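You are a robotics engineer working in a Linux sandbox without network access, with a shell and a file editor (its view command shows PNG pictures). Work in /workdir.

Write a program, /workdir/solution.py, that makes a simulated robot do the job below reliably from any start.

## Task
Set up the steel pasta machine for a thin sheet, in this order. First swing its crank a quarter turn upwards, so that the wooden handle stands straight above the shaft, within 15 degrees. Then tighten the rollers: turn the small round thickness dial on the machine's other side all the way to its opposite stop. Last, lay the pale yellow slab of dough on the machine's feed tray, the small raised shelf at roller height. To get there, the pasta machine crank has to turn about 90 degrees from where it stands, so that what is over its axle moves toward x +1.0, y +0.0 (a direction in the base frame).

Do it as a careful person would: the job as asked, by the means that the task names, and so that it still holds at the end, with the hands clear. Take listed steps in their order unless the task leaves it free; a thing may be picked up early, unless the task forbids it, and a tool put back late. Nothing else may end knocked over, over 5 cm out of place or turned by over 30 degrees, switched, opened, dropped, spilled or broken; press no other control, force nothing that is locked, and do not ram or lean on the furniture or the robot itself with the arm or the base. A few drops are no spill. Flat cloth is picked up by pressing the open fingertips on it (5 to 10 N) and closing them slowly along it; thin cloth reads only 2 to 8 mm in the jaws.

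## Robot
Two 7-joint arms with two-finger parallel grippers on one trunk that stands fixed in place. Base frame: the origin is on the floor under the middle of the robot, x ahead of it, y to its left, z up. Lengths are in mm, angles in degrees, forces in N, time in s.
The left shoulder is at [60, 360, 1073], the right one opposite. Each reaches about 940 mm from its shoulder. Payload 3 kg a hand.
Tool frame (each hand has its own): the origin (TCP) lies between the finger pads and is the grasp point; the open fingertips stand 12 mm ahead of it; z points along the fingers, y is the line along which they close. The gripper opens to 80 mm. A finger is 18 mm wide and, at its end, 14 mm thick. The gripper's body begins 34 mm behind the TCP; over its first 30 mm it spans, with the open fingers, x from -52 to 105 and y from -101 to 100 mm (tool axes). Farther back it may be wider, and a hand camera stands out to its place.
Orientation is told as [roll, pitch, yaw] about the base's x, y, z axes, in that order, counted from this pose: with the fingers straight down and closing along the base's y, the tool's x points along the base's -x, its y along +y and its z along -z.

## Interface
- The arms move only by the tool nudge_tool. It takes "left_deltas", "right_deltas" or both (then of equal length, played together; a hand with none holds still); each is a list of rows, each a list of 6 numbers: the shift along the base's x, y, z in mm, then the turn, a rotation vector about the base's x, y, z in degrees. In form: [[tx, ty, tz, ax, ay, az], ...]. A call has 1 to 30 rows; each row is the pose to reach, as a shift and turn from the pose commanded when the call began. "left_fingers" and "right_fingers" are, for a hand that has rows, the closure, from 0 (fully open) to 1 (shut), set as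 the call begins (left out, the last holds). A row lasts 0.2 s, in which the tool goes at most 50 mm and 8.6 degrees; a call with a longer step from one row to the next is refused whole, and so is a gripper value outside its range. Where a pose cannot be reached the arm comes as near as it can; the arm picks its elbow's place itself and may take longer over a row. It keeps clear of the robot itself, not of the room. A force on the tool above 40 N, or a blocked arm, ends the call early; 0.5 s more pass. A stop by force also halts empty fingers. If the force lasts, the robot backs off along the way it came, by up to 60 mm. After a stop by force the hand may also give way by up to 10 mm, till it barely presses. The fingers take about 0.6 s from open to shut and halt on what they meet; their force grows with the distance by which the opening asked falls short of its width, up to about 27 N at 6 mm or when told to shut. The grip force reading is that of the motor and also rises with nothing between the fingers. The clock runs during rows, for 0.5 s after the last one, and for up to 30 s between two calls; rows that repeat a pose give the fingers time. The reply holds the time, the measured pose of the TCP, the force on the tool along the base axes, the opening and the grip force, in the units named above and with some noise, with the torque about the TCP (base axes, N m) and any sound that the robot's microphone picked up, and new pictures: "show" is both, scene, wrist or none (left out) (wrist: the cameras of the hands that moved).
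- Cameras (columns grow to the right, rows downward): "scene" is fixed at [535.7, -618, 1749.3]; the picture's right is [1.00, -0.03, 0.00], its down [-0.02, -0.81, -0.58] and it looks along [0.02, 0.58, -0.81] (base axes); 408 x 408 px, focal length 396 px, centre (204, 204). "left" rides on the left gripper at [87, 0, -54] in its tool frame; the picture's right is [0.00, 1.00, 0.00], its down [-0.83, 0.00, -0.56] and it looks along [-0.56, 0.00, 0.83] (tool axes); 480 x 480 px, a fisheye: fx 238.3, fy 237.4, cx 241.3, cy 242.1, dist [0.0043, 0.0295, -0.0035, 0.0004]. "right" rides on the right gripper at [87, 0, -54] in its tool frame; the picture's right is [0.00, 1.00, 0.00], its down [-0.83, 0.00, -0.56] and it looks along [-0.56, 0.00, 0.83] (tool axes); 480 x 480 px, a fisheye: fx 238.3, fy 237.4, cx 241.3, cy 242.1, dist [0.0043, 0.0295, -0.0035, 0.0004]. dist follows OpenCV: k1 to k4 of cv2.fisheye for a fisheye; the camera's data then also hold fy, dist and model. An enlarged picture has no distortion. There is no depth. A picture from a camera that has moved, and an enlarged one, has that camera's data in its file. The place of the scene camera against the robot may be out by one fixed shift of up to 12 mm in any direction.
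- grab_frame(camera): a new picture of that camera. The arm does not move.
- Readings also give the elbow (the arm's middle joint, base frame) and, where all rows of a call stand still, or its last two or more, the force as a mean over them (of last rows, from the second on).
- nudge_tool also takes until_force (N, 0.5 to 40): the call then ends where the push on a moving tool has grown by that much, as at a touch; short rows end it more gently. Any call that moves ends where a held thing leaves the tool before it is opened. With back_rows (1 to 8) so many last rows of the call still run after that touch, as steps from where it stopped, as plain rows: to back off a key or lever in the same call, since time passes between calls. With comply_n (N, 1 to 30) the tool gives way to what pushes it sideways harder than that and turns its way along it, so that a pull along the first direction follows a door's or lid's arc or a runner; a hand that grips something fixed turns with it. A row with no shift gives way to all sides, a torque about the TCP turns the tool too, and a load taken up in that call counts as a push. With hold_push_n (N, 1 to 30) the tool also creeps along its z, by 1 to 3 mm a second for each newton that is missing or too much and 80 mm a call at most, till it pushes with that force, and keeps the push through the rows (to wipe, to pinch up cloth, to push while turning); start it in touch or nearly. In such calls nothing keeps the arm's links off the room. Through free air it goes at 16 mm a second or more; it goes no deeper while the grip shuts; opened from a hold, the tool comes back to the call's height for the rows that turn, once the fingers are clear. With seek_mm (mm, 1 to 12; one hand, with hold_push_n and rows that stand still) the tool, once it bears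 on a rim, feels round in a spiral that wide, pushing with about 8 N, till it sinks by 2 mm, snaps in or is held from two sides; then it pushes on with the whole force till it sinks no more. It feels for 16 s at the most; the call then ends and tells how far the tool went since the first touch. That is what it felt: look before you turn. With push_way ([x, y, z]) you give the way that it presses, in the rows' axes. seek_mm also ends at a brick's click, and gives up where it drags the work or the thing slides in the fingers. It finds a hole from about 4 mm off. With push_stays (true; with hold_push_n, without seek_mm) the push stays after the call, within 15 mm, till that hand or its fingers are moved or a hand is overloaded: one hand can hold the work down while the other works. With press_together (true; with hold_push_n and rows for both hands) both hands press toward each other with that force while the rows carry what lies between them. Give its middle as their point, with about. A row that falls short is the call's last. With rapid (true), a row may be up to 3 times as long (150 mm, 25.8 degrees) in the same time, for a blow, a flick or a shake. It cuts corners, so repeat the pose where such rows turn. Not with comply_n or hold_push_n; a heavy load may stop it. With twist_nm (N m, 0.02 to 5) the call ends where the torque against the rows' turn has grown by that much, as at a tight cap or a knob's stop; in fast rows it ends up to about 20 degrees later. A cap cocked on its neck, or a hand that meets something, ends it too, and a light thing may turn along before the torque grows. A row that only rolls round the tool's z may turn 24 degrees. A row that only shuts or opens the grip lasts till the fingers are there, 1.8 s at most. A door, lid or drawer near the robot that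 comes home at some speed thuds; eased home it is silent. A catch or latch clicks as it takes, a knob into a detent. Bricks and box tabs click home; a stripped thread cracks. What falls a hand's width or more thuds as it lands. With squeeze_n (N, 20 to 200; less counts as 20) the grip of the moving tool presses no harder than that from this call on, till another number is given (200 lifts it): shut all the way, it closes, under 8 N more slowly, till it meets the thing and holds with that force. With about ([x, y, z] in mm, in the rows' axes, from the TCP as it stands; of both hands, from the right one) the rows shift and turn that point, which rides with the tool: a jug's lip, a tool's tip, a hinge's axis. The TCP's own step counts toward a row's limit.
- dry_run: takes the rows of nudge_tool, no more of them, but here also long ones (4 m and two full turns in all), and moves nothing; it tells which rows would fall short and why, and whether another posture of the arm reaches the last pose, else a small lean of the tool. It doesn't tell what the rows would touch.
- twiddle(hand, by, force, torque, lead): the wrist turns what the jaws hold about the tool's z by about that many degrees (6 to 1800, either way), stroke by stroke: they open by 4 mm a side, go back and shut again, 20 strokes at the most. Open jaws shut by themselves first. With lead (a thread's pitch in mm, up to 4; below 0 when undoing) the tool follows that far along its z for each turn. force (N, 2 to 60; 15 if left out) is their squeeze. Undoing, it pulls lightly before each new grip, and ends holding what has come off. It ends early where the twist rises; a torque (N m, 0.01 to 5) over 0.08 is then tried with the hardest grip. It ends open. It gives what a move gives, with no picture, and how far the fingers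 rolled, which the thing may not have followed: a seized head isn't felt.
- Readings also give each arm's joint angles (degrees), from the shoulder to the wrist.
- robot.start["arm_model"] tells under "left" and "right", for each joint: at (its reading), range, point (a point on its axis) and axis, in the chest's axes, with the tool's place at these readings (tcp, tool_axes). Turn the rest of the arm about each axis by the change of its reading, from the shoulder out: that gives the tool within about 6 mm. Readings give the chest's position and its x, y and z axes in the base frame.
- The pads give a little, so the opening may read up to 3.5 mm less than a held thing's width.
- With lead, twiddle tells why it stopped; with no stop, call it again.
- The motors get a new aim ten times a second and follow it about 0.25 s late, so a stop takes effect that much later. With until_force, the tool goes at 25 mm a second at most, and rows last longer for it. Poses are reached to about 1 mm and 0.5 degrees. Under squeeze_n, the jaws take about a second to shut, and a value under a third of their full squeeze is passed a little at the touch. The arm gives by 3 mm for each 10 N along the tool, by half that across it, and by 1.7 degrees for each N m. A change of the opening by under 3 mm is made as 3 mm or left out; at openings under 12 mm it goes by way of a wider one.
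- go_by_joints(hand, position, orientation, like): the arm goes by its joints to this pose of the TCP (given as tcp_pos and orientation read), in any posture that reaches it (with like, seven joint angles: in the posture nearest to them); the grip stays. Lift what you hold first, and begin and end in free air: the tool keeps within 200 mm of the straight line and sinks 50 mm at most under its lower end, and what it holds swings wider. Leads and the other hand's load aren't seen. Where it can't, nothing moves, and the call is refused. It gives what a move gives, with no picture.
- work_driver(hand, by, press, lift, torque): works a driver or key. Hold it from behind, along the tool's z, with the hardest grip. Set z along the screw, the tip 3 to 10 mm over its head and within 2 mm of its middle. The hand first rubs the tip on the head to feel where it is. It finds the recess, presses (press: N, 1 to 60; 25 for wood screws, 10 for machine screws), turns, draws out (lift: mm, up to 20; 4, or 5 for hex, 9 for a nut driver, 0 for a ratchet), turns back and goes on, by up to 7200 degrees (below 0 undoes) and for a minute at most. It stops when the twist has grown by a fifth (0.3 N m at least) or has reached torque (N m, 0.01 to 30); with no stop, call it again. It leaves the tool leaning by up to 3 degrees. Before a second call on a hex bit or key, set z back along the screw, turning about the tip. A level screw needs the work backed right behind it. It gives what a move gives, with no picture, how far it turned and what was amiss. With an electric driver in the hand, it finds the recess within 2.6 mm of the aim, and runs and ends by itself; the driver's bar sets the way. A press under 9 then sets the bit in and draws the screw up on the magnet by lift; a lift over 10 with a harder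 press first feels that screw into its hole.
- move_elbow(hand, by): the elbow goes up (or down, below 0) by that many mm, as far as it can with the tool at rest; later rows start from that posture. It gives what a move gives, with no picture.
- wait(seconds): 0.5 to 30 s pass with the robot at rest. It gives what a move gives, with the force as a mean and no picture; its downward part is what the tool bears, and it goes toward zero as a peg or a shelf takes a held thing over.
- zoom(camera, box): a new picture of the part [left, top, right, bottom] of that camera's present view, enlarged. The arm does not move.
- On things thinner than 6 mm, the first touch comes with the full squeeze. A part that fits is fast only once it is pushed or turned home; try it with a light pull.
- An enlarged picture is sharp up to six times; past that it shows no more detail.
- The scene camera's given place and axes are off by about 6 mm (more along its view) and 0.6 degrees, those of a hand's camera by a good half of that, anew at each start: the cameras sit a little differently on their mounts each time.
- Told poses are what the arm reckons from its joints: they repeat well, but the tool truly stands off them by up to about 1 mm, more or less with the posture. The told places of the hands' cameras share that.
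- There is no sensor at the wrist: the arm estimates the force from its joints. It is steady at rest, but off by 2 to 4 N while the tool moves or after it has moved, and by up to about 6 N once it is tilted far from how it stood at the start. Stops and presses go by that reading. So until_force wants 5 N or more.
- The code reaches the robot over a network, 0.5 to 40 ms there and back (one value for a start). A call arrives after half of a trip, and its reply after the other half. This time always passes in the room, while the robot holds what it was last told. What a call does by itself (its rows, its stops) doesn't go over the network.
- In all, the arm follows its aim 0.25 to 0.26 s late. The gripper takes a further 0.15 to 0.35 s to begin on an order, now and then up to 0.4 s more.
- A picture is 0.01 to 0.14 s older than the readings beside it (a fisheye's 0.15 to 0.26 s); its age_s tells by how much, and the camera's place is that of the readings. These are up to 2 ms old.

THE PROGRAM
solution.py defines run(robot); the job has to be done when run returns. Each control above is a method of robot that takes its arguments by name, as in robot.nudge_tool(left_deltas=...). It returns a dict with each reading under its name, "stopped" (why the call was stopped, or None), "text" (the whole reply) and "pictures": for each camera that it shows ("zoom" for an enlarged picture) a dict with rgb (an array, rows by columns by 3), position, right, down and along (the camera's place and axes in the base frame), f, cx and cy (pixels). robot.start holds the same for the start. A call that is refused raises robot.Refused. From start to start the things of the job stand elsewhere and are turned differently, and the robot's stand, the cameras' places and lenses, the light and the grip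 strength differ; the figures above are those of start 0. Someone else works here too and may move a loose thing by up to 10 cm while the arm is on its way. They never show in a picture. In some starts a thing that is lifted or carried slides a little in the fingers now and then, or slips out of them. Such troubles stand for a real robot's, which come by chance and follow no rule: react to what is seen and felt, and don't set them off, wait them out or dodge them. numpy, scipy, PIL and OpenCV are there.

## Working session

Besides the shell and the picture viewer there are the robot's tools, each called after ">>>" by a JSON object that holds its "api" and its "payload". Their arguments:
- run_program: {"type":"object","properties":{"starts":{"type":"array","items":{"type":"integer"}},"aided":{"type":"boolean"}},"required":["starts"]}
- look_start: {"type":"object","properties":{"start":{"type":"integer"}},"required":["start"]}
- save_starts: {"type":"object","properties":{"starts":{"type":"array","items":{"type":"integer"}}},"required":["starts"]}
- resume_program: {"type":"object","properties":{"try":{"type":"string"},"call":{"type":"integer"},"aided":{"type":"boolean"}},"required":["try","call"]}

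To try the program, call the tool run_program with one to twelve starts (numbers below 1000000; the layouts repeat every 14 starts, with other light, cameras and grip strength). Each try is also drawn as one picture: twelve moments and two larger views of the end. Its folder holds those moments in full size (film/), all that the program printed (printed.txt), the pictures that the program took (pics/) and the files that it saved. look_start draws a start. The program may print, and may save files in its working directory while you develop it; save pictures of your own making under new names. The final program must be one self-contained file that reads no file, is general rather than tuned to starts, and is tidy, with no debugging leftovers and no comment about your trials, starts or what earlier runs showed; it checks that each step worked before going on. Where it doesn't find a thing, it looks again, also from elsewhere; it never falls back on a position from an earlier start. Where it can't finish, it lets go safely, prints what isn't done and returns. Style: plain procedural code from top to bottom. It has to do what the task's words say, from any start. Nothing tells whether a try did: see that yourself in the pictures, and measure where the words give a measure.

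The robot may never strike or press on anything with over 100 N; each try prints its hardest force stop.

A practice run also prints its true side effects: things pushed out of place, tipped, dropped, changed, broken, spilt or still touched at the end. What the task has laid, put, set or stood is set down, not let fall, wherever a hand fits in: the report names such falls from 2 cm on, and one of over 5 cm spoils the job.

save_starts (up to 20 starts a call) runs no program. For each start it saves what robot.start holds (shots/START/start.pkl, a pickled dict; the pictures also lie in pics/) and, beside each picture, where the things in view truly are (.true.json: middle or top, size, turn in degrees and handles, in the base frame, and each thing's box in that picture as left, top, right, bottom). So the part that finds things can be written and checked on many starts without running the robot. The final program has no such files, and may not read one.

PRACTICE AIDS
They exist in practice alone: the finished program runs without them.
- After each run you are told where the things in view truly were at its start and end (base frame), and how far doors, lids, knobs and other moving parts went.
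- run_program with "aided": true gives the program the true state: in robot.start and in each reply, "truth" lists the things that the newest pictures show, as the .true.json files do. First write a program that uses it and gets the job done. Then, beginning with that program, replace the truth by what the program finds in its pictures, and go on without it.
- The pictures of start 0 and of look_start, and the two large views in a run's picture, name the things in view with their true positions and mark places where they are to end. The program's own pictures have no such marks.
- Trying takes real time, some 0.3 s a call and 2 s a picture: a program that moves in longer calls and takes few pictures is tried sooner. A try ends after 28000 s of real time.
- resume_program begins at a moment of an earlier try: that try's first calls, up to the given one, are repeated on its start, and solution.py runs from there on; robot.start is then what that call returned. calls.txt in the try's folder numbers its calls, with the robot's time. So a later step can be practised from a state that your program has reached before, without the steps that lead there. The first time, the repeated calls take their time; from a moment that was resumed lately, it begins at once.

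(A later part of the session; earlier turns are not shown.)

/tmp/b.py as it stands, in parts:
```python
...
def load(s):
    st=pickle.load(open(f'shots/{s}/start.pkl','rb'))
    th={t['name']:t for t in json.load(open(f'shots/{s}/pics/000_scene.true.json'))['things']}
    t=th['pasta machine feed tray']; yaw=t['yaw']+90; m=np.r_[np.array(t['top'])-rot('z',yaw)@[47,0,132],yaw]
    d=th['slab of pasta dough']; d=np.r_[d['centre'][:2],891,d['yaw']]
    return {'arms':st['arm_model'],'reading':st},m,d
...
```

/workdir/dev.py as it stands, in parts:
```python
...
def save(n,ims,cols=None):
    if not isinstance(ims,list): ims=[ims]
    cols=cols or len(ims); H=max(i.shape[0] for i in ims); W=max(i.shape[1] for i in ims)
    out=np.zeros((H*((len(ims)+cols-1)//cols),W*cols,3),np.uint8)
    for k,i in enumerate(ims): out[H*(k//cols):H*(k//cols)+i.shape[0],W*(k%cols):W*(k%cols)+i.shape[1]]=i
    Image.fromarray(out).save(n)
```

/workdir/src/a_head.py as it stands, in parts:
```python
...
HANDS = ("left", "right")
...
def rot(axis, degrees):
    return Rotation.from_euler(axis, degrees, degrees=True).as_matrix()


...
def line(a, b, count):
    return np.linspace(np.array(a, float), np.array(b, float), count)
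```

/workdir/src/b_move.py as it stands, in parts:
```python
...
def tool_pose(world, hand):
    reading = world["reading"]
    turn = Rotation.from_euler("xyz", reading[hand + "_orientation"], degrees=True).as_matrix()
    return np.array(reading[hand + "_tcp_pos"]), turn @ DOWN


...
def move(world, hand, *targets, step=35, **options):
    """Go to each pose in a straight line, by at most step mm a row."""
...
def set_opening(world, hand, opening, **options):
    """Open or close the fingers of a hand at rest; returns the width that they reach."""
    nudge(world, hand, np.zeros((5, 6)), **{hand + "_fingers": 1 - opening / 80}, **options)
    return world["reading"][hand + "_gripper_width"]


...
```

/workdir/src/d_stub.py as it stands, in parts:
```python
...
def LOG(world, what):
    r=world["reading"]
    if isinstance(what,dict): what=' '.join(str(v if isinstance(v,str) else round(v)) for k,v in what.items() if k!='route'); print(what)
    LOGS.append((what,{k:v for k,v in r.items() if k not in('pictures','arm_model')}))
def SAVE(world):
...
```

```bash
cd /workdir && cat runs/010_start3/o.txt | cut -c1-200
```

```text
20 64 1.1s 64.0/0.1 | 64.0/0.1
20 61 1.2s 60.8/0.2 | 60.8/0.0
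20 58 1.2s 58.0/0.3 | 58.0/1.2
20 55 1.1s 54.4/1.3* | 54.4/1.3
20 52 1.2s 52.0/2.6* | 52.0/2.1

200 63 1.2s 63.2/0.0 | 63.2/0.1
200 60 1.3s 60.0/0.0 | 60.0/0.0
200 57 1.2s 57.2/0.8 | 57.2/0.5
200 54 1.2s 53.6/1.7* | 53.6/1.9
200 51 1.2s 50.4/3.4* | 50.4/3.1

200 62 1.2s 62.4/0.1 | 62.4/0.0
200 59 1.3s 57.2/1.3 | 60.0/0.2
200 56 0.9s 54.8/0.9* | 54.8/0.8
200 53 0.9s 52.4/2.0 | 52.4/2.1

200 80 0.9s 80.0/0.0 | 80.0/0.0
200 55 1.2s 55.2/0.8 | 55.2/0.8

200 80 0.9s 80.0/0.1 | 80.0/0.1
200 54 1.3s 54.4/1.7 | 54.4/1.7

200 80 1.2s 80.0/0.1 | 80.0/0.0
200 53 1.1s 53.6/1.7 | 53.6/1.7

20 80 1.2s 80.0/0.1 | 80.0/0.0
20 55 2.2s 55.2/1.3 | 55.2/1.0

20 80 1.1s 80.0/0.1 | 80.0/0.1
20 54 2.3s 54.4/1.5 | 54.4/1.2

20 80 1.0s 80.0/0.1 | 80.0/0.0
20 53 2.3s 53.6/1.6 | 53.6/1.7

200 64 1.0s 64.4/0.1 | 64.4/0.0
200 60 1.0s 60.4/0.0 | 60.4/0.0
200 56 1.2s 55.2/1.4* | 55.2/1.0
200 52 1.1s 51.6/2.5* | 51.6/2.3

200 63 0.9s 62.8/0.0 | 62.8/0.0
200 59 1.2s 59.2/1.1 | 59.2/0.7
200 55 1.0s 53.6/1.8* | 53.6/2.0
200 51 1.2s 51.2/2.9 | 51.2/3.4

200 62 0.9s 62.4/0.0 | 62.4/0.0
200 58 1.0s 56.8/0.6 | 56.8/1.1
200 54 1.0s 52.8/1.6 | 53.2/2.0

20 64 1.5s 64.0/0.1 | 64.0/0.0
20 60 0.9s 60.0/0.1 | 60.0/0.0
20 56 1.2s 48.0/6.6* | 56.0/1.5
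20 52 1.0s 52.0/2.4* | 52.0/3.2

20 63 1.2s 63.2/0.1 | 63.2/0.0
20 59 1.7s 58.8/0.1 | 58.8/1.2
20 55 1.4s 55.2/1.4* | 55.2/1.0
20 51 1.3s 51.6/3.9* | 51.2/3.4

20 62 2.1s 61.2/0.0 | 61.2/0.1
20 58 1.3s 56.4/0.7 | 56.0/0.8
20 54 1.1s 53.6/1.7* | 53.6/1.7
```

```bash
cd /workdir && cat src/a_head.py src/b_move.py > solution.py && cat >> solution.py <<'E'
def run(robot):
    world={"robot":robot,"reading":robot.start}; h='left'
    f=open('o.txt','w'); rng=np.random.default_rng(1)
    p,R=tool_pose(world,h)
    for k in range(90):
        sq=20 if k<60 else 200; w=rng.uniform(52,55)
        off=[0,2.5,0,-2.5][k%4]; yaw=[0,4,-4][k%3]
        move(world,h,(p+[0,off,0],rot('z',yaw)@R),step=5,left_fingers=0)
        set_opening(world,h,80)
        t0=world['reading']['t']
        set_opening(world,h,w,squeeze_n=sq); r=world['reading']
        print(f"{sq} {w:.1f} {r['t']-t0:.1f}s {r[h+'_gripper_width']}/{r[h+'_grip_force']}{'*' if r['stopped'] else ''}",file=f,end=' ; ',flush=True)
        set_opening(world,h,80)
E
```

```text
(no output)
```

>>> {"api": "resume_program", "payload": {"try": "007_start3", "call": 100}}

```text
start 3: the program ran to its end; ended at 832 s after 360 calls; force stops 0; side effects: none; picture: runs/011_start3/film.png
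truly, at the start (base frame, mm): pasta machine crank middle [662.0, 96.0, 980.0], turned to 90.0 degrees (shut 0.0, open 360.0); pasta machine thickness dial middle [707.0, 154.0, 980.0], turned to 180.0 degrees (shut 0.0, open 180.0); slab of pasta dough middle [630.0, -240.0, 899.0], turned 180.0 degrees; pasta machine feed tray top [742.0, 140.0, 1012.0], turned -90.0 degrees; pasta machine middle [638.0, 140.0, 952.0], turned -90.0 degrees; radicchio leaf middle [705.0, 526.0, 892.0], turned 30.0 degrees; radicchio leaf middle [630.0, 570.0, 892.0], turned -90.0 degrees; salad plate middle [680.0, 570.0, 889.0], turned 180.0 degrees; radicchio leaf middle [705.0, 613.0, 892.0], turned 150.0 degrees; plastic board middle [630.0, -240.0, 885.0], turned 180.0 degrees
truly, at the end (base frame, mm): pasta machine crank middle [682.0, 97.0, 1000.0], turned to 178.5 degrees (shut 0.0, open 360.0); pasta machine thickness dial middle [709.0, 155.0, 980.0], turned to 0.0 degrees (shut 0.0, open 180.0); slab of pasta dough middle [630.0, -239.0, 899.0], turned -173.0 degrees; pasta machine feed tray top [742.0, 140.0, 1012.0], turned -90.0 degrees; plastic board middle [630.0, -242.0, 885.0], turned -180.0 degrees; weighing bowl middle [862.0, -250.0, 911.0], turned 180.0 degrees; bench tool unit top drawer middle [827.0, -230.0, 724.0], slid to 0.0 (shut 0.0, open 560.0); jug of coffee beans middle [862.0, -414.0, 925.0], turned -90.0 degrees; jug of rice middle [862.0, -57.0, 930.0], turned 90.0 degrees; pasta machine middle [637.0, 140.0, 952.0], turned -90.0 degrees; walnut middle [838.0, -560.0, 900.0], turned 180.0 degrees; walnut middle [874.0, -540.0, 900.0], turned 60.0 degrees; nut dish middle [862.0, -560.0, 894.0], turned 180.0 degrees; bench tool unit middle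 drawer middle [818.0, -230.0, 511.0], slid to 0.0 (shut 0.0, open 560.0)
truly, parts that move: pasta machine crank turns from 0 (shut) to 360 (open) degrees: 90 at the start, 90 to 178.5 on the way, 178.5 at the end; pasta machine thickness dial turns from 0 (shut) to 180 (open) degrees: 180 at the start, 0 to 180 on the way, 0 at the end; bench tool unit top drawer slides from 0 (shut) to 560 (open) mm: 0 at the start, 0 to 0 on the way, 0 at the end; bench tool unit middle drawer slides from 0 (shut) to 560 (open) mm: 0 at the start, 0 to 0 on the way, 0 at the end
```

```bash
cd /workdir && cat runs/011_start3/o.txt
```

```text
20 53.5 2.1s 53.6/1.1* ; 20 54.9 3.5s 53.2/2.0* ; 20 52.4 2.2s 52.0/2.2* ; 20 54.8 2.0s 53.6/1.9* ; 20 52.9 3.4s 53.6/2.5 ; 20 53.3 3.0s 53.6/1.4* ; 20 54.5 2.2s 54.4/1.6* ; 20 53.2 3.3s 53.6/2.4 ; 20 53.6 2.3s 53.2/1.7* ; 20 52.1 2.6s 51.6/2.0* ; 20 54.3 2.5s 54.4/1.5* ; 20 53.6 3.0s 52.8/1.8* ; 20 53.0 2.7s 52.8/1.7* ; 20 54.4 2.2s 53.6/1.6* ; 20 52.9 3.5s 53.2/1.8 ; 20 53.4 2.6s 53.2/1.8* ; 20 52.4 3.5s 52.8/2.2 ; 20 53.2 2.6s 53.2/1.9* ; 20 52.6 3.2s 52.8/1.8* ; 20 52.8 2.4s 52.4/2.2* ; 20 54.3 3.1s 54.4/1.5 ; 20 52.8 3.3s 52.4/2.4* ; 20 53.5 2.2s 53.2/2.0* ; 20 54.9 2.8s 47.6/9.2* ; 20 54.9 3.3s 53.2/1.8* ; 20 54.2 2.5s 54.4/1.1* ; 20 53.6 2.8s 52.0/2.0* ; 20 52.8 2.6s 52.8/1.5* ; 20 52.5 2.3s 51.6/2.4* ; 20 54.9 2.6s 54.8/1.0* ; 20 53.5 2.6s 52.8/2.3* ; 20 52.3 2.5s 52.0/2.1* ; 20 53.9 2.6s 54.0/0.8* ; 20 54.3 3.3s 54.0/1.2* ; 20 53.8 3.1s 54.0/1.4 ; 20 54.8 2.3s 54.0/0.9* ; 20 52.1 2.5s 52.0/1.8* ; 20 53.6 2.3s 52.0/2.2* ; 20 53.4 2.4s 52.0/2.5* ; 20 52.2 2.5s 52.0/2.0* ; 20 53.9 2.7s 54.0/0.9* ; 20 54.6 2.8s 53.6/1.6* ; 20 53.8 3.5s 52.8/1.8* ; 20 52.8 2.5s 52.4/1.7* ; 20 54.5 2.1s 54.0/1.3* ; 20 53.5 2.6s 52.0/2.6* ; 20 53.5 2.3s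 52.8/1.6* ; 20 54.3 2.6s 53.6/0.8* ; 20 52.4 3.1s 52.4/2.2* ; 20 54.5 2.2s 54.0/1.3* ; 20 54.0 2.3s 54.0/2.0* ; 20 54.4 2.9s 54.0/1.4* ; 20 52.6 2.4s 51.6/2.5* ; 20 54.4 2.2s 53.6/1.6* ; 20 52.6 3.2s 52.0/2.0* ; 20 52.2 2.6s 51.6/2.8* ; 20 54.6 2.2s 53.2/1.7* ; 20 54.6 2.3s 54.4/1.1* ; 20 54.6 2.1s 54.0/1.3* ; 20 53.4 2.5s 53.2/1.4* ; 200 52.8 1.4s 51.6/2.1* ; 200 52.0 2.1s 52.4/1.5 ; 200 53.9 1.6s 46.4/8.1* ; 200 54.2 1.5s 54.4/0.6* ; 200 54.5 1.4s 54.4/1.4* ; 200 52.8 1.4s 51.2/2.3* ; 200 52.6 1.3s 52.0/1.8* ; 200 53.9 2.1s 54.0/1.1 ; 200 54.4 1.3s 54.4/1.4* ; 200 54.9 1.4s 47.2/8.0* ; 200 52.5 1.4s 52.4/2.0* ; 200 53.4 1.3s 53.6/2.2* ; 200 54.7 1.2s 54.0/1.5* ; 200 53.3 1.4s 53.2/0.4* ; 200 53.8 1.3s 52.8/1.1* ; 200 52.1 2.1s 52.4/1.5 ; 200 54.0 2.2s 54.4/1.3 ; 200 54.8 1.3s 54.0/1.6* ; 200 54.5 1.3s 54.4/0.7* ; 200 54.7 1.3s 53.6/1.1* ; 200 54.0 2.1s 54.4/1.8 ; 200 52.7 1.5s 52.4/1.7* ; 200 54.3 1.5s 54.4/0.6* ; 200 52.6 1.3s 51.6/1.7* ; 200 54.5 1.4s 53.2/1.2* ; 200 52.2 2.2s 52.4/1.7 ; 200 54.5 1.1s 54.4/0.9* ; 200 52.5 1.4s 52.4/1.9* ; 200 53.1 2.4s 53.6/1.4 ; 200 53.0 2.1s 53.6/1.3 ; 
```

```bash
cd /workdir && cat src/a_head.py src/b_move.py > solution.py && cat >> solution.py <<'E'
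def run(robot):
    world={"robot":robot,"reading":robot.start}; h='left'
    f=open('o.txt','w'); rng=np.random.default_rng(1)
    p,R=tool_pose(world,h)
    for name,rows,offc,sq in (('1row',1,0,20),('6rows',6,0,20),('1row off',1,1,20),('6rows off',6,1,20),('1row fast',1,0,200),('1row fast off',1,1,200)):
        print('\n'+name,file=f)
        for k in range(14):
            w=rng.uniform(54,56.5)
            off=[0,2.5,0,-2.5][k%4]*offc; yaw=[0,4,-4][k%3]*offc
            move(world,h,(p+[0,off,1],rot('z',yaw)@R),step=5,left_fingers=0)
            t0=world['reading']['t']
            r=robot.nudge_tool(left_deltas=[[0]*6]*rows,left_fingers=1-w/80,squeeze_n=sq)
            q=world['reading']=robot.wait(seconds=1)
            print(f"{w:.1f} {r['t']-t0:.1f}s {r[h+'_gripper_width']-w:+.1f}{'*' if r['stopped'] else ''} {q[h+'_gripper_width']-w:+.1f}/{q[h+'_grip_force']}",file=f,end=' ; ',flush=True)
            set_opening(world,h,80)
E
```

```text
(no output)
```

>>> {"api": "resume_program", "payload": {"try": "007_start3", "call": 100}}

```text
start 3: the program ran to its end; ended at 752 s after 336 calls; force stops 0; side effects: none; picture: runs/012_start3/film.png
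truly, at the start (base frame, mm): pasta machine crank middle [662.0, 96.0, 980.0], turned to 90.0 degrees (shut 0.0, open 360.0); pasta machine thickness dial middle [707.0, 154.0, 980.0], turned to 180.0 degrees (shut 0.0, open 180.0); slab of pasta dough middle [630.0, -240.0, 899.0], turned 180.0 degrees; pasta machine feed tray top [742.0, 140.0, 1012.0], turned -90.0 degrees; pasta machine middle [638.0, 140.0, 952.0], turned -90.0 degrees; radicchio leaf middle [705.0, 526.0, 892.0], turned 30.0 degrees; radicchio leaf middle [630.0, 570.0, 892.0], turned -90.0 degrees; salad plate middle [680.0, 570.0, 889.0], turned 180.0 degrees; radicchio leaf middle [705.0, 613.0, 892.0], turned 150.0 degrees; plastic board middle [630.0, -240.0, 885.0], turned 180.0 degrees
truly, at the end (base frame, mm): pasta machine crank middle [682.0, 97.0, 1000.0], turned to 178.5 degrees (shut 0.0, open 360.0); pasta machine thickness dial middle [709.0, 155.0, 980.0], turned to 0.0 degrees (shut 0.0, open 180.0); slab of pasta dough middle [632.0, -239.0, 899.0], turned 173.0 degrees; pasta machine feed tray top [742.0, 140.0, 1012.0], turned -90.0 degrees; plastic board middle [630.0, -240.0, 885.0], turned 180.0 degrees; weighing bowl middle [862.0, -250.0, 911.0], turned 180.0 degrees; bench tool unit top drawer middle [827.0, -230.0, 724.0], slid to 0.0 (shut 0.0, open 560.0); jug of coffee beans middle [862.0, -414.0, 925.0], turned -90.0 degrees; jug of rice middle [862.0, -57.0, 930.0], turned 90.0 degrees; pasta machine middle [637.0, 140.0, 952.0], turned -90.0 degrees; walnut middle [838.0, -560.0, 900.0], turned 180.0 degrees; walnut middle [874.0, -540.0, 900.0], turned 60.0 degrees; nut dish middle [862.0, -560.0, 894.0], turned 180.0 degrees; bench tool unit middle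 drawer middle [818.0, -230.0, 511.0], slid to 0.0 (shut 0.0, open 560.0)
truly, parts that move: pasta machine crank turns from 0 (shut) to 360 (open) degrees: 90 at the start, 90 to 178.5 on the way, 178.5 at the end; pasta machine thickness dial turns from 0 (shut) to 180 (open) degrees: 180 at the start, 0 to 180 on the way, 0 at the end; bench tool unit top drawer slides from 0 (shut) to 560 (open) mm: 0 at the start, 0 to 0 on the way, 0 at the end; bench tool unit middle drawer slides from 0 (shut) to 560 (open) mm: 0 at the start, 0 to 0 on the way, 0 at the end
```

```bash
cd /workdir && cat runs/012_start3/o.txt
```

```text
1row
55.3 2.0s -0.1 +0.3/0.9 ; 56.4 3.6s -0.4* -0.4/0.9 ; 54.4 2.9s +0.0* +0.0/1.9 ; 56.4 2.2s -0.4* -0.4/0.6 ; 54.8 2.3s -0.4* -0.4/1.7 ; 55.1 2.5s +0.1 +0.1/1.8 ; 56.1 1.9s +0.3 +0.3/1.0 ; 55.0 1.9s +0.2 +0.2/1.2 ; 55.4 3.1s -7.8* -0.2/1.6 ; 54.1 3.3s -0.5* -0.5/1.4 ; 55.9 1.9s -0.3 -0.3/1.2 ; 55.3 2.1s -0.5* -0.5/1.0 ; 54.8 3.1s -0.4* -0.4/1.7 ; 56.0 1.9s +0.0 +0.0/0.7 ; 
6rows
54.8 2.1s -0.4* -0.4/1.3 ; 55.1 2.9s +0.1* +0.1/0.7 ; 54.3 3.4s +0.1* +0.1/1.4 ; 55.0 3.4s +0.2 +0.2/0.9 ; 54.5 2.0s -0.5* -0.5/1.5 ; 54.7 2.3s -1.1* -1.1/1.1 ; 55.9 2.3s +0.1* +0.1/0.6 ; 54.7 2.2s -0.7* -0.7/1.2 ; 55.2 3.0s -0.0* -0.0/1.1 ; 56.5 2.1s -0.5* -0.5/1.3 ; 56.4 2.1s -0.4* -0.4/0.9 ; 55.8 2.1s -1.8* -0.2/1.4 ; 55.4 2.0s -1.0* -1.0/1.1 ; 54.7 2.6s +0.1* +0.1/1.7 ; 
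1row off
54.4 2.6s -0.4* -0.4/1.7 ; 56.4 2.4s -0.4* -0.4/0.8 ; 55.3 2.8s -0.1 -0.1/0.9 ; 54.3 2.1s +0.1 +0.1/1.5 ; 55.6 2.6s -8.0* -7.6/8.7 ; 55.9 2.8s +0.1 +0.1/0.7 ; 55.5 2.2s -0.3* -0.3/0.7 ; 56.3 2.5s +0.1 -0.3/1.2 ; 54.1 2.5s -0.9* -0.9/1.2 ; 55.3 3.3s -0.1* -0.1/1.0 ; 55.1 2.1s -1.5* -1.5/1.6 ; 54.2 3.0s -0.2* -0.2/1.5 ; 55.6 2.2s -0.4* -0.4/0.3 ; 56.1 1.9s +0.3 +0.3/0.2 ; 
6rows off
55.5 2.0s -0.3* -0.3/1.3 ; 54.7 3.6s -0.7* -0.7/0.9 ; 56.1 2.5s -0.1* -0.1/0.3 ; 55.3 2.6s -0.1* -0.1/1.7 ; 55.3 2.4s -0.1* -0.1/0.5 ; 55.9 2.1s -7.9* +0.1/0.4 ; 54.4 3.0s -0.4* -0.4/1.4 ; 56.0 3.6s +0.4 +0.4/2.1 ; 55.7 2.3s -0.5* -0.5/1.1 ; 56.0 2.5s +0.0* +0.0/0.6 ; 54.5 2.3s -0.9* -0.9/1.6 ; 56.0 2.4s -0.4* -0.4/1.1 ; 54.5 2.2s -0.5* -0.5/1.0 ; 54.2 2.5s -0.6* -0.6/1.2 ; 
1row fast
56.1 1.4s -0.1* -0.1/0.3 ; 56.2 1.3s -0.2* -0.2/1.2 ; 56.2 1.2s -0.2 -0.2/1.3 ; 55.2 1.6s +0.0* +0.0/0.6 ; 54.7 1.4s -0.7* -0.7/1.4 ; 54.0 1.1s +0.4 +0.4/1.4 ; 55.6 1.3s -0.4* -0.4/0.7 ; 55.8 1.3s -1.4* -1.4/1.6 ; 56.1 1.1s -0.1 -0.1/0.6 ; 54.7 1.4s -1.1* -1.1/1.3 ; 54.5 1.4s -8.1* -5.7/15.7 ; 55.6 1.3s -0.4* -0.4/0.4 ; 56.0 1.1s +0.4 +0.4/0.9 ; 56.4 1.2s -0.0* -0.0/1.5 ; 
1row fast off
54.4 1.2s +0.0 +0.0/1.7 ; 55.2 1.1s -0.0 -0.0/1.0 ; 56.2 1.4s -0.2* -0.2/0.9 ; 55.1 1.1s +0.1 +0.1/1.0 ; 55.5 1.3s -0.3* -0.3/0.9 ; 54.1 1.1s +0.3 +0.3/1.7 ; 55.7 1.3s -0.5* -0.5/0.1 ; 56.3 1.3s +0.1* -0.3/0.9 ; 56.1 0.9s -0.1 -0.1/0.6 ; 56.2 1.4s -0.2* -0.2/0.3 ; 55.7 1.2s -0.9* -0.9/1.2 ; 54.6 1.2s -1.4* -1.4/1.2 ; 55.9 1.3s -7.9* -0.3/1.2 ; 54.5 1.4s -1.3* -1.3/1.1 ; 
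```

```bash
cd /workdir && cat > data.py <<'E'
import pickle,glob,json,numpy as np
from dev import *
from scipy.spatial.transform import Rotation
def rz(a): return Rotation.from_euler('z',a,degrees=True).as_matrix()
def truth(T):
    t=T['pasta machine feed tray']; yaw=t['yaw']+90
    d=T.get('slab of pasta dough'); 
    return dict(machine=np.r_[np.array(t['top'])-rz(yaw)@[47,0,132],yaw],crank=T['pasta machine crank']['now']-90 if 'pasta machine crank' in T else 0,
      dial=180-T['pasta machine thickness dial']['now'] if 'pasta machine thickness dial' in T else 0,dough=d and np.r_[d['centre'],d['yaw'],d['tilt']])
def start(s):
    st=pickle.load(open(f'shots/{s}/start.pkl','rb')); T={}
    for c in ('scene','left','right'):
        T.update({t['name']:t for t in json.load(open(f'shots/{s}/pics/000_{c}.true.json'))['things']})
    return st,truth(T)
def run(name):
    L=[r for t,r in pickle.load(open(f'runs/{name}/log.pkl','rb')) if t=='pic']
    F=[f for f in sorted(glob.glob(f'runs/{name}/pics/*.png')) if '/000_' not in f]
    assert len(L)==len(F),(len(L),len(F))
    out=[]
    for r,f in zip(L,F):
        p=dict(r['pic']); p['rgb']=np.array(Image.open(f).convert('RGB')); p.update(camera=r['camera'],truth=truth(r['T']),reading=r['reading'],file=f,seen=r['seen']); out.append(p)
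    return out
E
python - <<'E'
from data import *
a=run('007_start1'); b=run('006_start7'); c=run('007_start6')
print({k:v for k,v in a[1].items() if k not in('rgb','reading','truth','seen')})
ims=[p['rgb'] for p in a[3:9]]+[p['rgb'] for p in a[9:13]]+[a[14]['rgb'],b[13]['rgb']]+[c[i]['rgb'] for i in (3,5,6,8)]
save('v/m1.png',[cv2.resize(i,(400,400),interpolation=cv2.INTER_AREA) for i in ims],4)
E
```

```text
{'position': array([ 283.8,  300.6, 1294.2]), 'right': array([ 0.0018,  1.    , -0.0014]), 'down': array([ 8.269e-01, -7.000e-04,  5.625e-01]), 'along': array([ 0.5625, -0.0022, -0.8269]), 'f': 238.3, 'cx': 241.3, 'cy': 242.1, 'fy': 237.4, 'dist': array([ 0.0043,  0.0295, -0.0035,  0.0004]), 'model': 'fisheye', 'age_s': 0.25, 'camera': 'left', 'file': 'runs/007_start1/pics/007_left.png'}
```

View /workdir/v/m1.png

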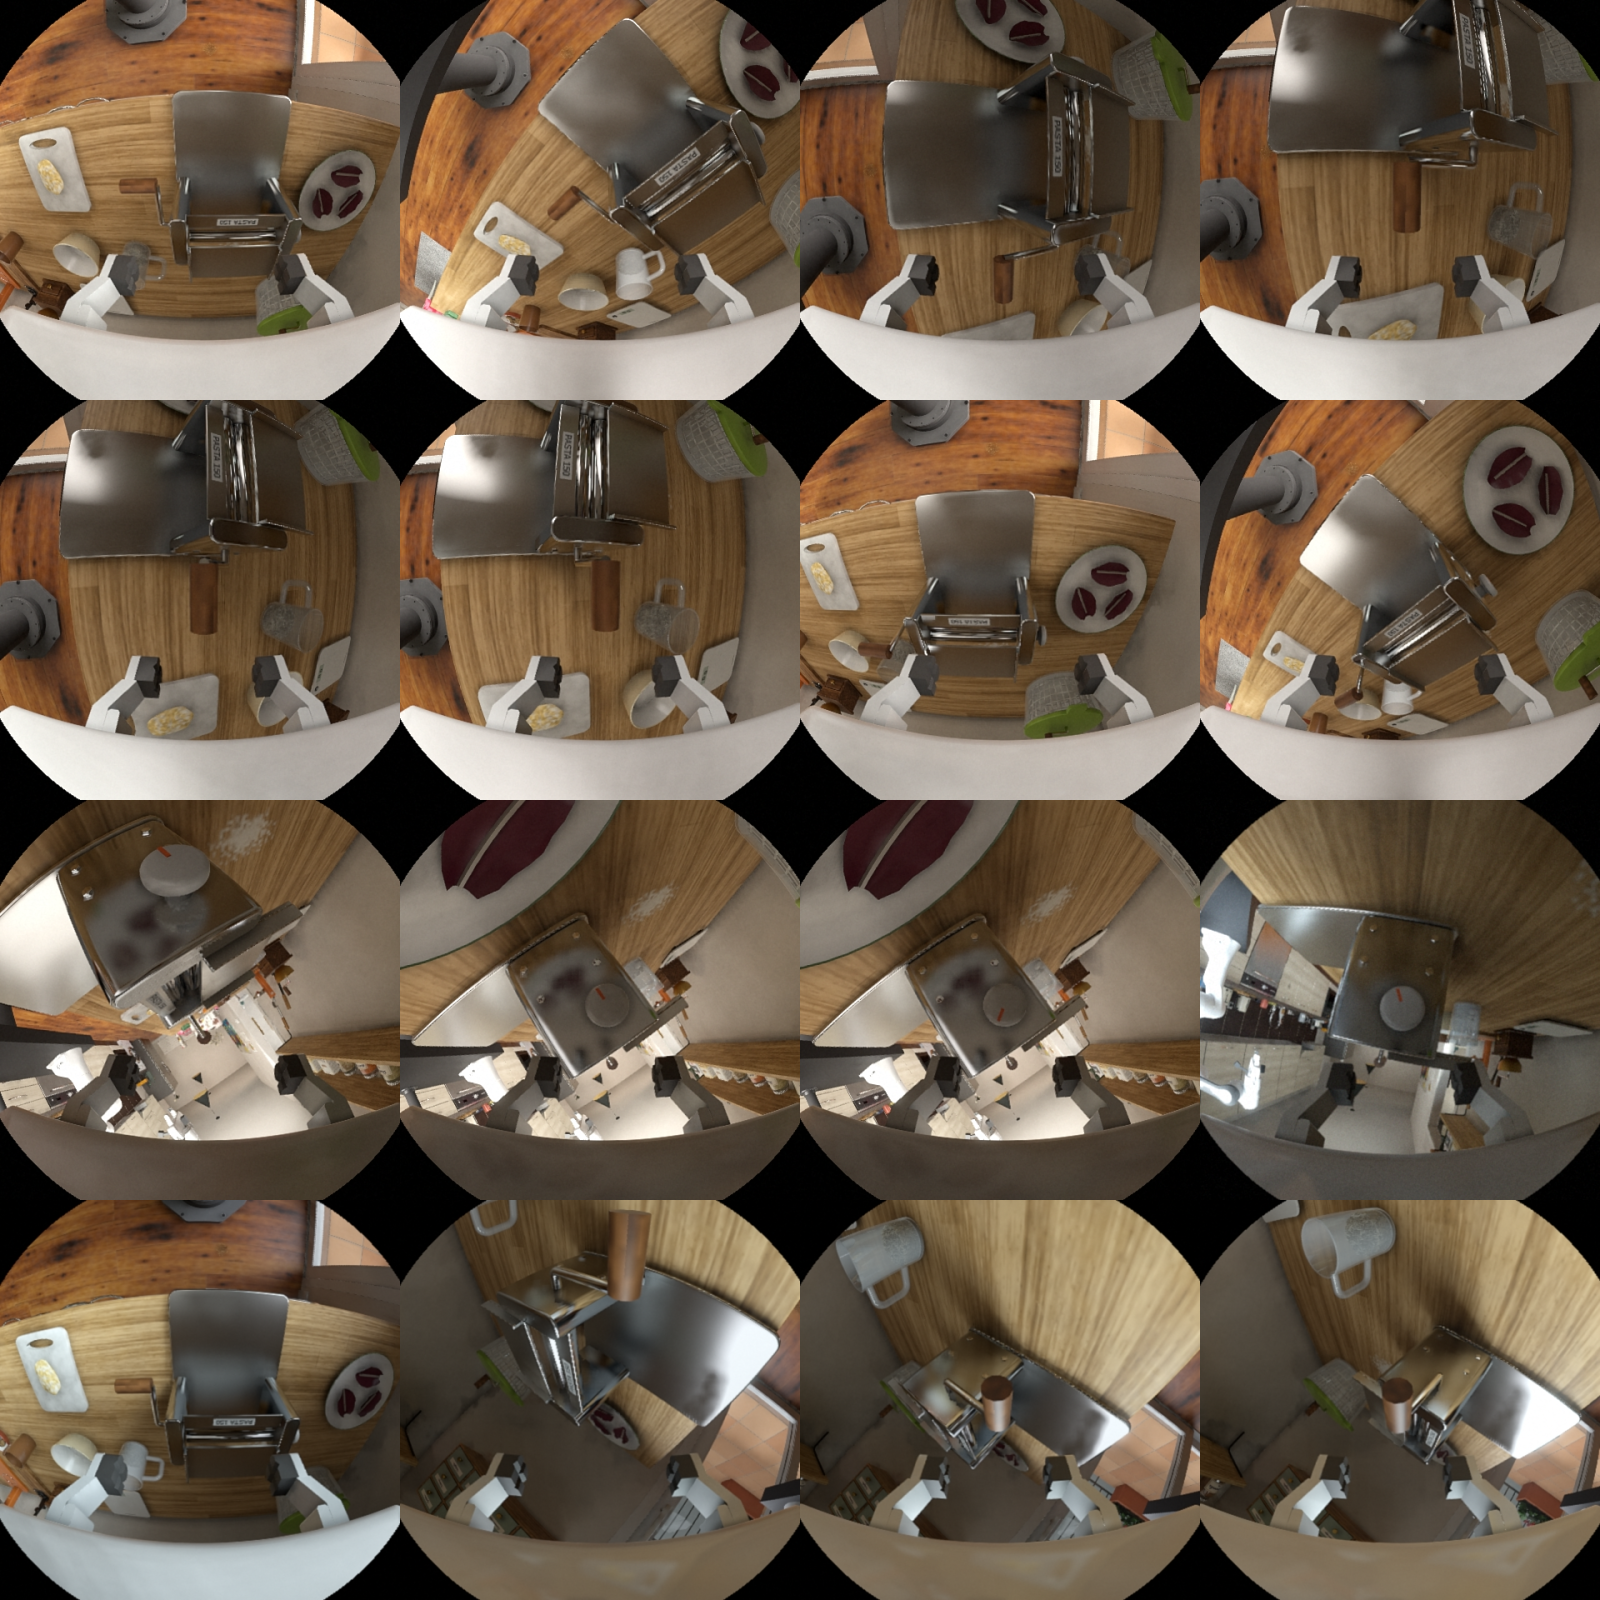

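```bash
cd /workdir && cat > src/d1_see.py <<'E'


# ---------------------------------------------------------------- pictures

def prepare(picture, camera, opening):
    """Add to a picture its logarithm, that one's slopes, and what is needed to tell where the gripper hides it."""
    log = cv2.GaussianBlur(np.log(picture["rgb"].astype(np.float32) + 14), (0, 0), 0.7)
    slopes = [cv2.Sobel(log, cv2.CV_32F, *order, scale=1 / 8) for order in ((1, 0), (0, 1))]
    axes = np.array([picture["right"], picture["down"], picture["along"]], float)
    return dict(picture, camera=camera, opening=opening, log=log, slopes=slopes, axes=axes)


def look(world, camera):
    picture = world["robot"].grab_frame(camera=camera)["pictures"][camera]
    return prepare(picture, camera, world["reading"].get(camera + "_gripper_width"))


def remounted(picture, state):
    """The picture with its camera where the fitted state says that it truly sits on the hand."""
    if picture["camera"] not in HANDS:
        return picture
    error = state[4:].reshape(2, 6)[HANDS.index(picture["camera"])]
    return dict(picture, position=picture["position"] + error[:3] @ picture["axes"],
                axes=Rotation.from_rotvec(error[3:], degrees=True).as_matrix() @ picture["axes"])


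def project(picture, points):
    """Pixels of base-frame points, and whether they are in the picture and clear of the camera's own gripper."""
    x, y, z = np.moveaxis((points - picture["position"]) @ picture["axes"].T, -1, 0)
    scale, seen = 1 / np.maximum(z, 1.0), z > 1
    if picture.get("model") == "fisheye":
        radius = np.hypot(x, y) + 1e-9
        angle = np.arctan2(radius, z)
        scale = angle * np.polyval([*picture["dist"][::-1], 1], angle ** 2) / radius
        seen &= (angle < 1.04) & (y < 0.8 * z) & ((y < 0.25 * z) | (np.abs(x) < (picture["opening"] - 8) / 202 * z))
    pixels = np.stack([picture["cx"] + picture["f"] * x * scale,
                       picture["cy"] + picture.get("fy", picture["f"]) * y * scale], -1) - 0.5
    return pixels, seen & ((pixels > 2) & (pixels < np.array(picture["log"].shape[1::-1]) - 3)).all(-1)


def sample(image, pixels):
    """Values of a colour image at an array of pixels."""
    flat = pixels.reshape(len(pixels), -1, 2).astype(np.float32)
    return cv2.remap(image, flat, None, cv2.INTER_LINEAR, borderMode=cv2.BORDER_REPLICATE).reshape(*pixels.shape[:-1], 3)


def level_grid(middle, half, step):
    """Points of a level square, with x along the rows and y along the columns."""
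    x, y = np.meshgrid(*2 * [np.arange(-half, half + step, step)], indexing="ij")
    return np.stack([x, y, 0 * x], -1) + middle


def top_view(picture, grid):
    """The picture's logarithm as seen straight from above on a level grid, and which part of that is in view."""
    pixels, seen = project(picture, grid)
    middle = len(grid) // 2
    spread = np.median(np.linalg.norm(np.diff(pixels, axis=0), axis=2)[seen[1:]]) if seen[1:].any() else 0
    log = cv2.GaussianBlur(picture["log"], (0, 0), 0.35 * spread) if spread > 1.5 else picture["log"]
    return sample(log, pixels), ndimage.binary_erosion(seen)


# ---------------------------------------------------------------- finding the machine

def search_machine(pictures, floor):
    """Best pose for a machine that stands at this height, by its level edges in all pictures, and its score."""
    step, reach = 4.0, 60
    grid = level_grid([600, 0, floor], 900, step)
    levels = {}
    for height in sorted({edge[0][2] for edge in LEVEL_EDGES}):
        views = [top_view(picture, grid + [0, 0, height]) for picture in pictures]
        levels[height] = [(*np.gradient(view, axis=(0, 1)), seen) for view, seen in views]
    best = 0.0, None
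    for yaw in range(-72, 73, 3):
        cos, sin = np.float32(rot("z", yaw)[:2, 0])
        score = 0
        for height, views in levels.items():
            evidence = np.zeros((2, *grid.shape[:2]), np.float32)
            for dx, dy, seen in views:
                slopes = np.abs([cos * dy - sin * dx, cos * dx + sin * dy]) @ np.float32([1, 1, 1])
                strength = np.maximum(slopes - 1.5 * slopes[::-1], 0)
                strength /= strength + 0.25
                evidence += seen * (strength - np.array([cv2.blur(s, (11, 11)) for s in strength]))
            kernels = np.zeros((2, 2 * reach + 1, 2 * reach + 1), np.float32)
            for a, b in LEVEL_EDGES:
                if a[2] == height:
                    cells = line(a, b, int(np.linalg.norm(np.subtract(a, b)))) @ rot("z", yaw).T / step + reach
                    np.add.at(kernels[int(a[0] == b[0])], tuple(np.rint(cells[:, :2].T).astype(int)), 1)
            for part, kernel in zip(evidence, kernels):
                score += cv2.filter2D(part, -1, cv2.GaussianBlur(kernel, (0, 0), 0.7), borderType=cv2.BORDER_CONSTANT)
        if score.max() > best[0]:
            best = score.max(), np.r_[grid[np.unravel_index(score.argmax(), score.shape)], yaw]
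            SC.append((score,yaw,grid))
    return best
E
cat > src/a2_model.py <<'E'
LEVEL_EDGES = [((-205, -88, 8), (-205, 88, 8))] + [((u, -75, 134), (u, 75, 134)) for u in (-48, -27, 9, 90)] + [
    edge for s in (-1, 1) for edge in (((-192, 100 * s, 8), (-55, 100 * s, 8)), ((-42, 97 * s, 134), (42, 97 * s, 134)),
                                       ((-42, 75 * s, 134), (90, 75 * s, 134)))]
E
cat > /tmp/d.py <<'E'
import time,sys
from data import *
SC=[]
exec(open('src/a_head.py').read()+open('src/a2_model.py').read()+open('src/d1_see.py').read())
for s in range(int(sys.argv[1]),20,2):
    st,T=start(s); t0=time.time()
    pics=[prepare(st['pictures'][c],c,80) for c in ('scene','left','right')]
    sc,m=search_machine(pics,880)
    S,yaw,grid=SC[-1]; far=np.linalg.norm(grid[...,:2]-m[:2],axis=2)>50
    sec=max(x[0][far].max() for x in SC); SC.clear()
    print(s,round(sc),round(sec),np.round(m-T['machine']),round(time.time()-t0,1))
E
python /tmp/d.py 0 > /tmp/o0 & python /tmp/d.py 1 > /tmp/o1; wait; cat /tmp/o0 /tmp/o1
```

```text
0 316 220 [6. 0. 0. 0.] 3.0
2 310 268 [-17.   7.   0.   0.] 2.7
4 470 224 [ 1. -2.  0.  0.] 2.8
6 450 283 [-7. -2.  0.  0.] 2.7
8 538 240 [-7. -4.  0.  0.] 2.5
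10 355 290 [-3.  5.  0.  0.] 2.7
12 481 296 [ 5. -3.  0.  0.] 2.6
14 452 303 [2. 4. 0. 0.] 2.7
16 567 275 [-9. -5.  0.  0.] 2.3
18 388 275 [-11.   2.   0.   0.] 2.4
1 337 246 [ 1. -1.  0.  0.] 2.9
3 538 276 [  1. -12.   0.   0.] 2.8
5 310 173 [ 3. -5.  0.  0.] 3.0
7 606 359 [ 8. -3.  0.  0.] 2.8
9 512 262 [ 0. -2.  0.  0.] 2.7
11 492 285 [-3. -3.  0.  0.] 2.8
13 249 199 [ 5. -9.  0.  0.] 2.5
15 381 227 [-11.  -5.   0.   0.] 2.6
17 506 254 [1. 4. 0. 0.] 2.4
19 579 248 [-5.  3.  0.  0.] 2.5
```

```bash
cd /workdir && python - <<'E'
s=open('src/d1_see.py').read()
old=s[s.index("def search_machine"):]
new='''def kernel_of(points, yaw, step):
    """Correlation kernel that sums a top view over points of the machine."""
    kernel = np.zeros((121, 121), np.float32)
    cells = np.rint(points @ rot("z", yaw).T / step).astype(int) + 60
    np.add.at(kernel, (cells[:, 0], cells[:, 1]), 1)
    return cv2.GaussianBlur(kernel, (0, 0), 0.8)


def search_machine(pictures, floor):
    """Score and best pose of a machine on a counter of this height: its level edges show, its base plate is smooth."""
    step = 4.0
    grid = level_grid([600, 0, floor], 900, step)
    levels = {height: [top_view(picture, grid + [0, 0, height]) for picture in pictures] for height in (8, 134)}
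    levels = {height: [(*np.gradient(view, axis=(0, 1)), seen) for view, seen in views] for height, views in levels.items()}
    smooth = np.zeros(grid.shape[:2], np.float32)
    for view, seen in (top_view(picture, grid + [0, 0, 8]) for picture in pictures):
        grain = np.abs(view - cv2.GaussianBlur(view, (0, 0), 1.2)).sum(2)
        smooth += seen * (0.5 - grain / (grain + GR))
    best = 0.0, None
    for yaw in np.arange(-72, 73, 3)+OFF:
        cos, sin = np.float32(rot("z", yaw)[:2, 0])
        score = SW*cv2.filter2D(smooth, -1, kernel_of(level_grid([-130, 0, 0], 60, 4).reshape(-1, 3) * [1, 1.4, 1], yaw, step))
        for height, views in levels.items():
            evidence = np.zeros((2, *grid.shape[:2]), np.float32)
            for dx, dy, seen in views:
                slopes = np.abs([cos * dy - sin * dx, cos * dx + sin * dy]) @ np.float32([1, 1, 1])
                strength = np.maximum(slopes - 1.5 * slopes[::-1], 0)
                strength /= strength + 0.25
                evidence += seen * (strength - np.array([cv2.blur(part, (11, 11)) for part in strength]))
            for way in (0, 1):
                edges = [line(a, b, b[way] - a[way]) for a, b in LEVEL_EDGES if a[2] == height]
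                score += cv2.filter2D(evidence[way], -1, kernel_of(np.vstack(edges), yaw, step))
        SC.append((score,yaw,grid))
        if score.max() > best[0]:
            best = score.max(), np.r_[grid[np.unravel_index(score.argmax(), score.shape)], yaw]
    return best
'''
open('src/d1_see.py','w').write(s.replace(old,new))
E
sed -i 's/^SC=\[\]/SC=[];OFF=1.4;GR=float(sys.argv[2]);SW=float(sys.argv[3])/; s/range(int(sys.argv\[1\]),20,2)/range(20)/; s/print(s,round(sc),round(sec),np.round(m-T\[.machine.\]),round(time.time()-t0,1))/print(f"{s}:{sc\/sec:.2f}({np.linalg.norm((m-T["machine"])[:2]):.0f},{(m-T["machine"])[3]:.0f})",end=" ")/' /tmp/d.py
(python /tmp/d.py 0 0.04 0 > /tmp/o0;  python /tmp/d.py 0 0.04 0.15 > /tmp/o2) & (python /tmp/d.py 0 0.04 0.3 > /tmp/o1; python /tmp/d.py 0 0.08 0.3 > /tmp/o3); wait; for i in 0 2 1 3; do cat /tmp/o$i; echo; done
```

```text
0:1.33(4,-2) 1:1.36(3,-2) 2:1.27(18,1) 3:1.97(8,1) 4:1.90(6,-2) 5:1.37(6,1) 6:1.75(7,1) 7:1.59(9,-2) 8:2.15(8,-2) 9:2.09(2,-2) 10:1.39(6,1) 11:1.71(4,-2) 12:1.75(9,-2) 13:1.34(14,-2) 14:1.60(6,-2) 15:1.83(12,-2) 16:2.11(10,-2) 17:2.05(4,-2) 18:1.48(13,1) 19:2.14(8,1) 
0:1.79(4,-2) 1:1.82(3,-2) 2:1.59(18,1) 3:1.91(8,1) 4:2.23(6,-2) 5:1.61(6,1) 6:1.97(7,1) 7:1.66(9,-2) 8:2.68(8,-2) 9:2.25(2,-2) 10:1.67(6,1) 11:2.15(4,-2) 12:2.09(9,-2) 13:1.90(14,-2) 14:1.93(6,-2) 15:2.20(12,-2) 16:2.28(10,-2) 17:2.06(4,-2) 18:1.59(13,1) 19:2.02(8,1) 
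0:1.75(4,-2) 1:2.13(3,-2) 2:1.88(18,1) 3:1.86(8,1) 4:1.93(6,-2) 5:1.63(6,1) 6:2.16(7,1) 7:1.72(9,-2) 8:2.74(8,-2) 9:2.27(2,-2) 10:1.58(6,1) 11:2.39(4,-2) 12:2.49(9,-2) 13:1.88(14,-2) 14:2.36(6,-2) 15:2.02(12,-2) 16:2.45(10,-2) 17:2.04(4,-2) 18:1.60(13,1) 19:1.94(8,1) 
0:1.65(4,-2) 1:1.94(3,-2) 2:1.53(18,1) 3:1.67(8,1) 4:1.75(6,-2) 5:1.46(6,1) 6:1.80(7,1) 7:1.56(9,-2) 8:2.20(8,-2) 9:1.94(2,-2) 10:1.42(6,1) 11:1.98(4,-2) 12:1.93(9,-2) 13:1.70(14,-2) 14:1.83(6,-2) 15:1.74(12,-2) 16:1.97(10,-2) 17:1.77(4,-2) 18:1.46(13,1) 19:1.72(8,1) 
```

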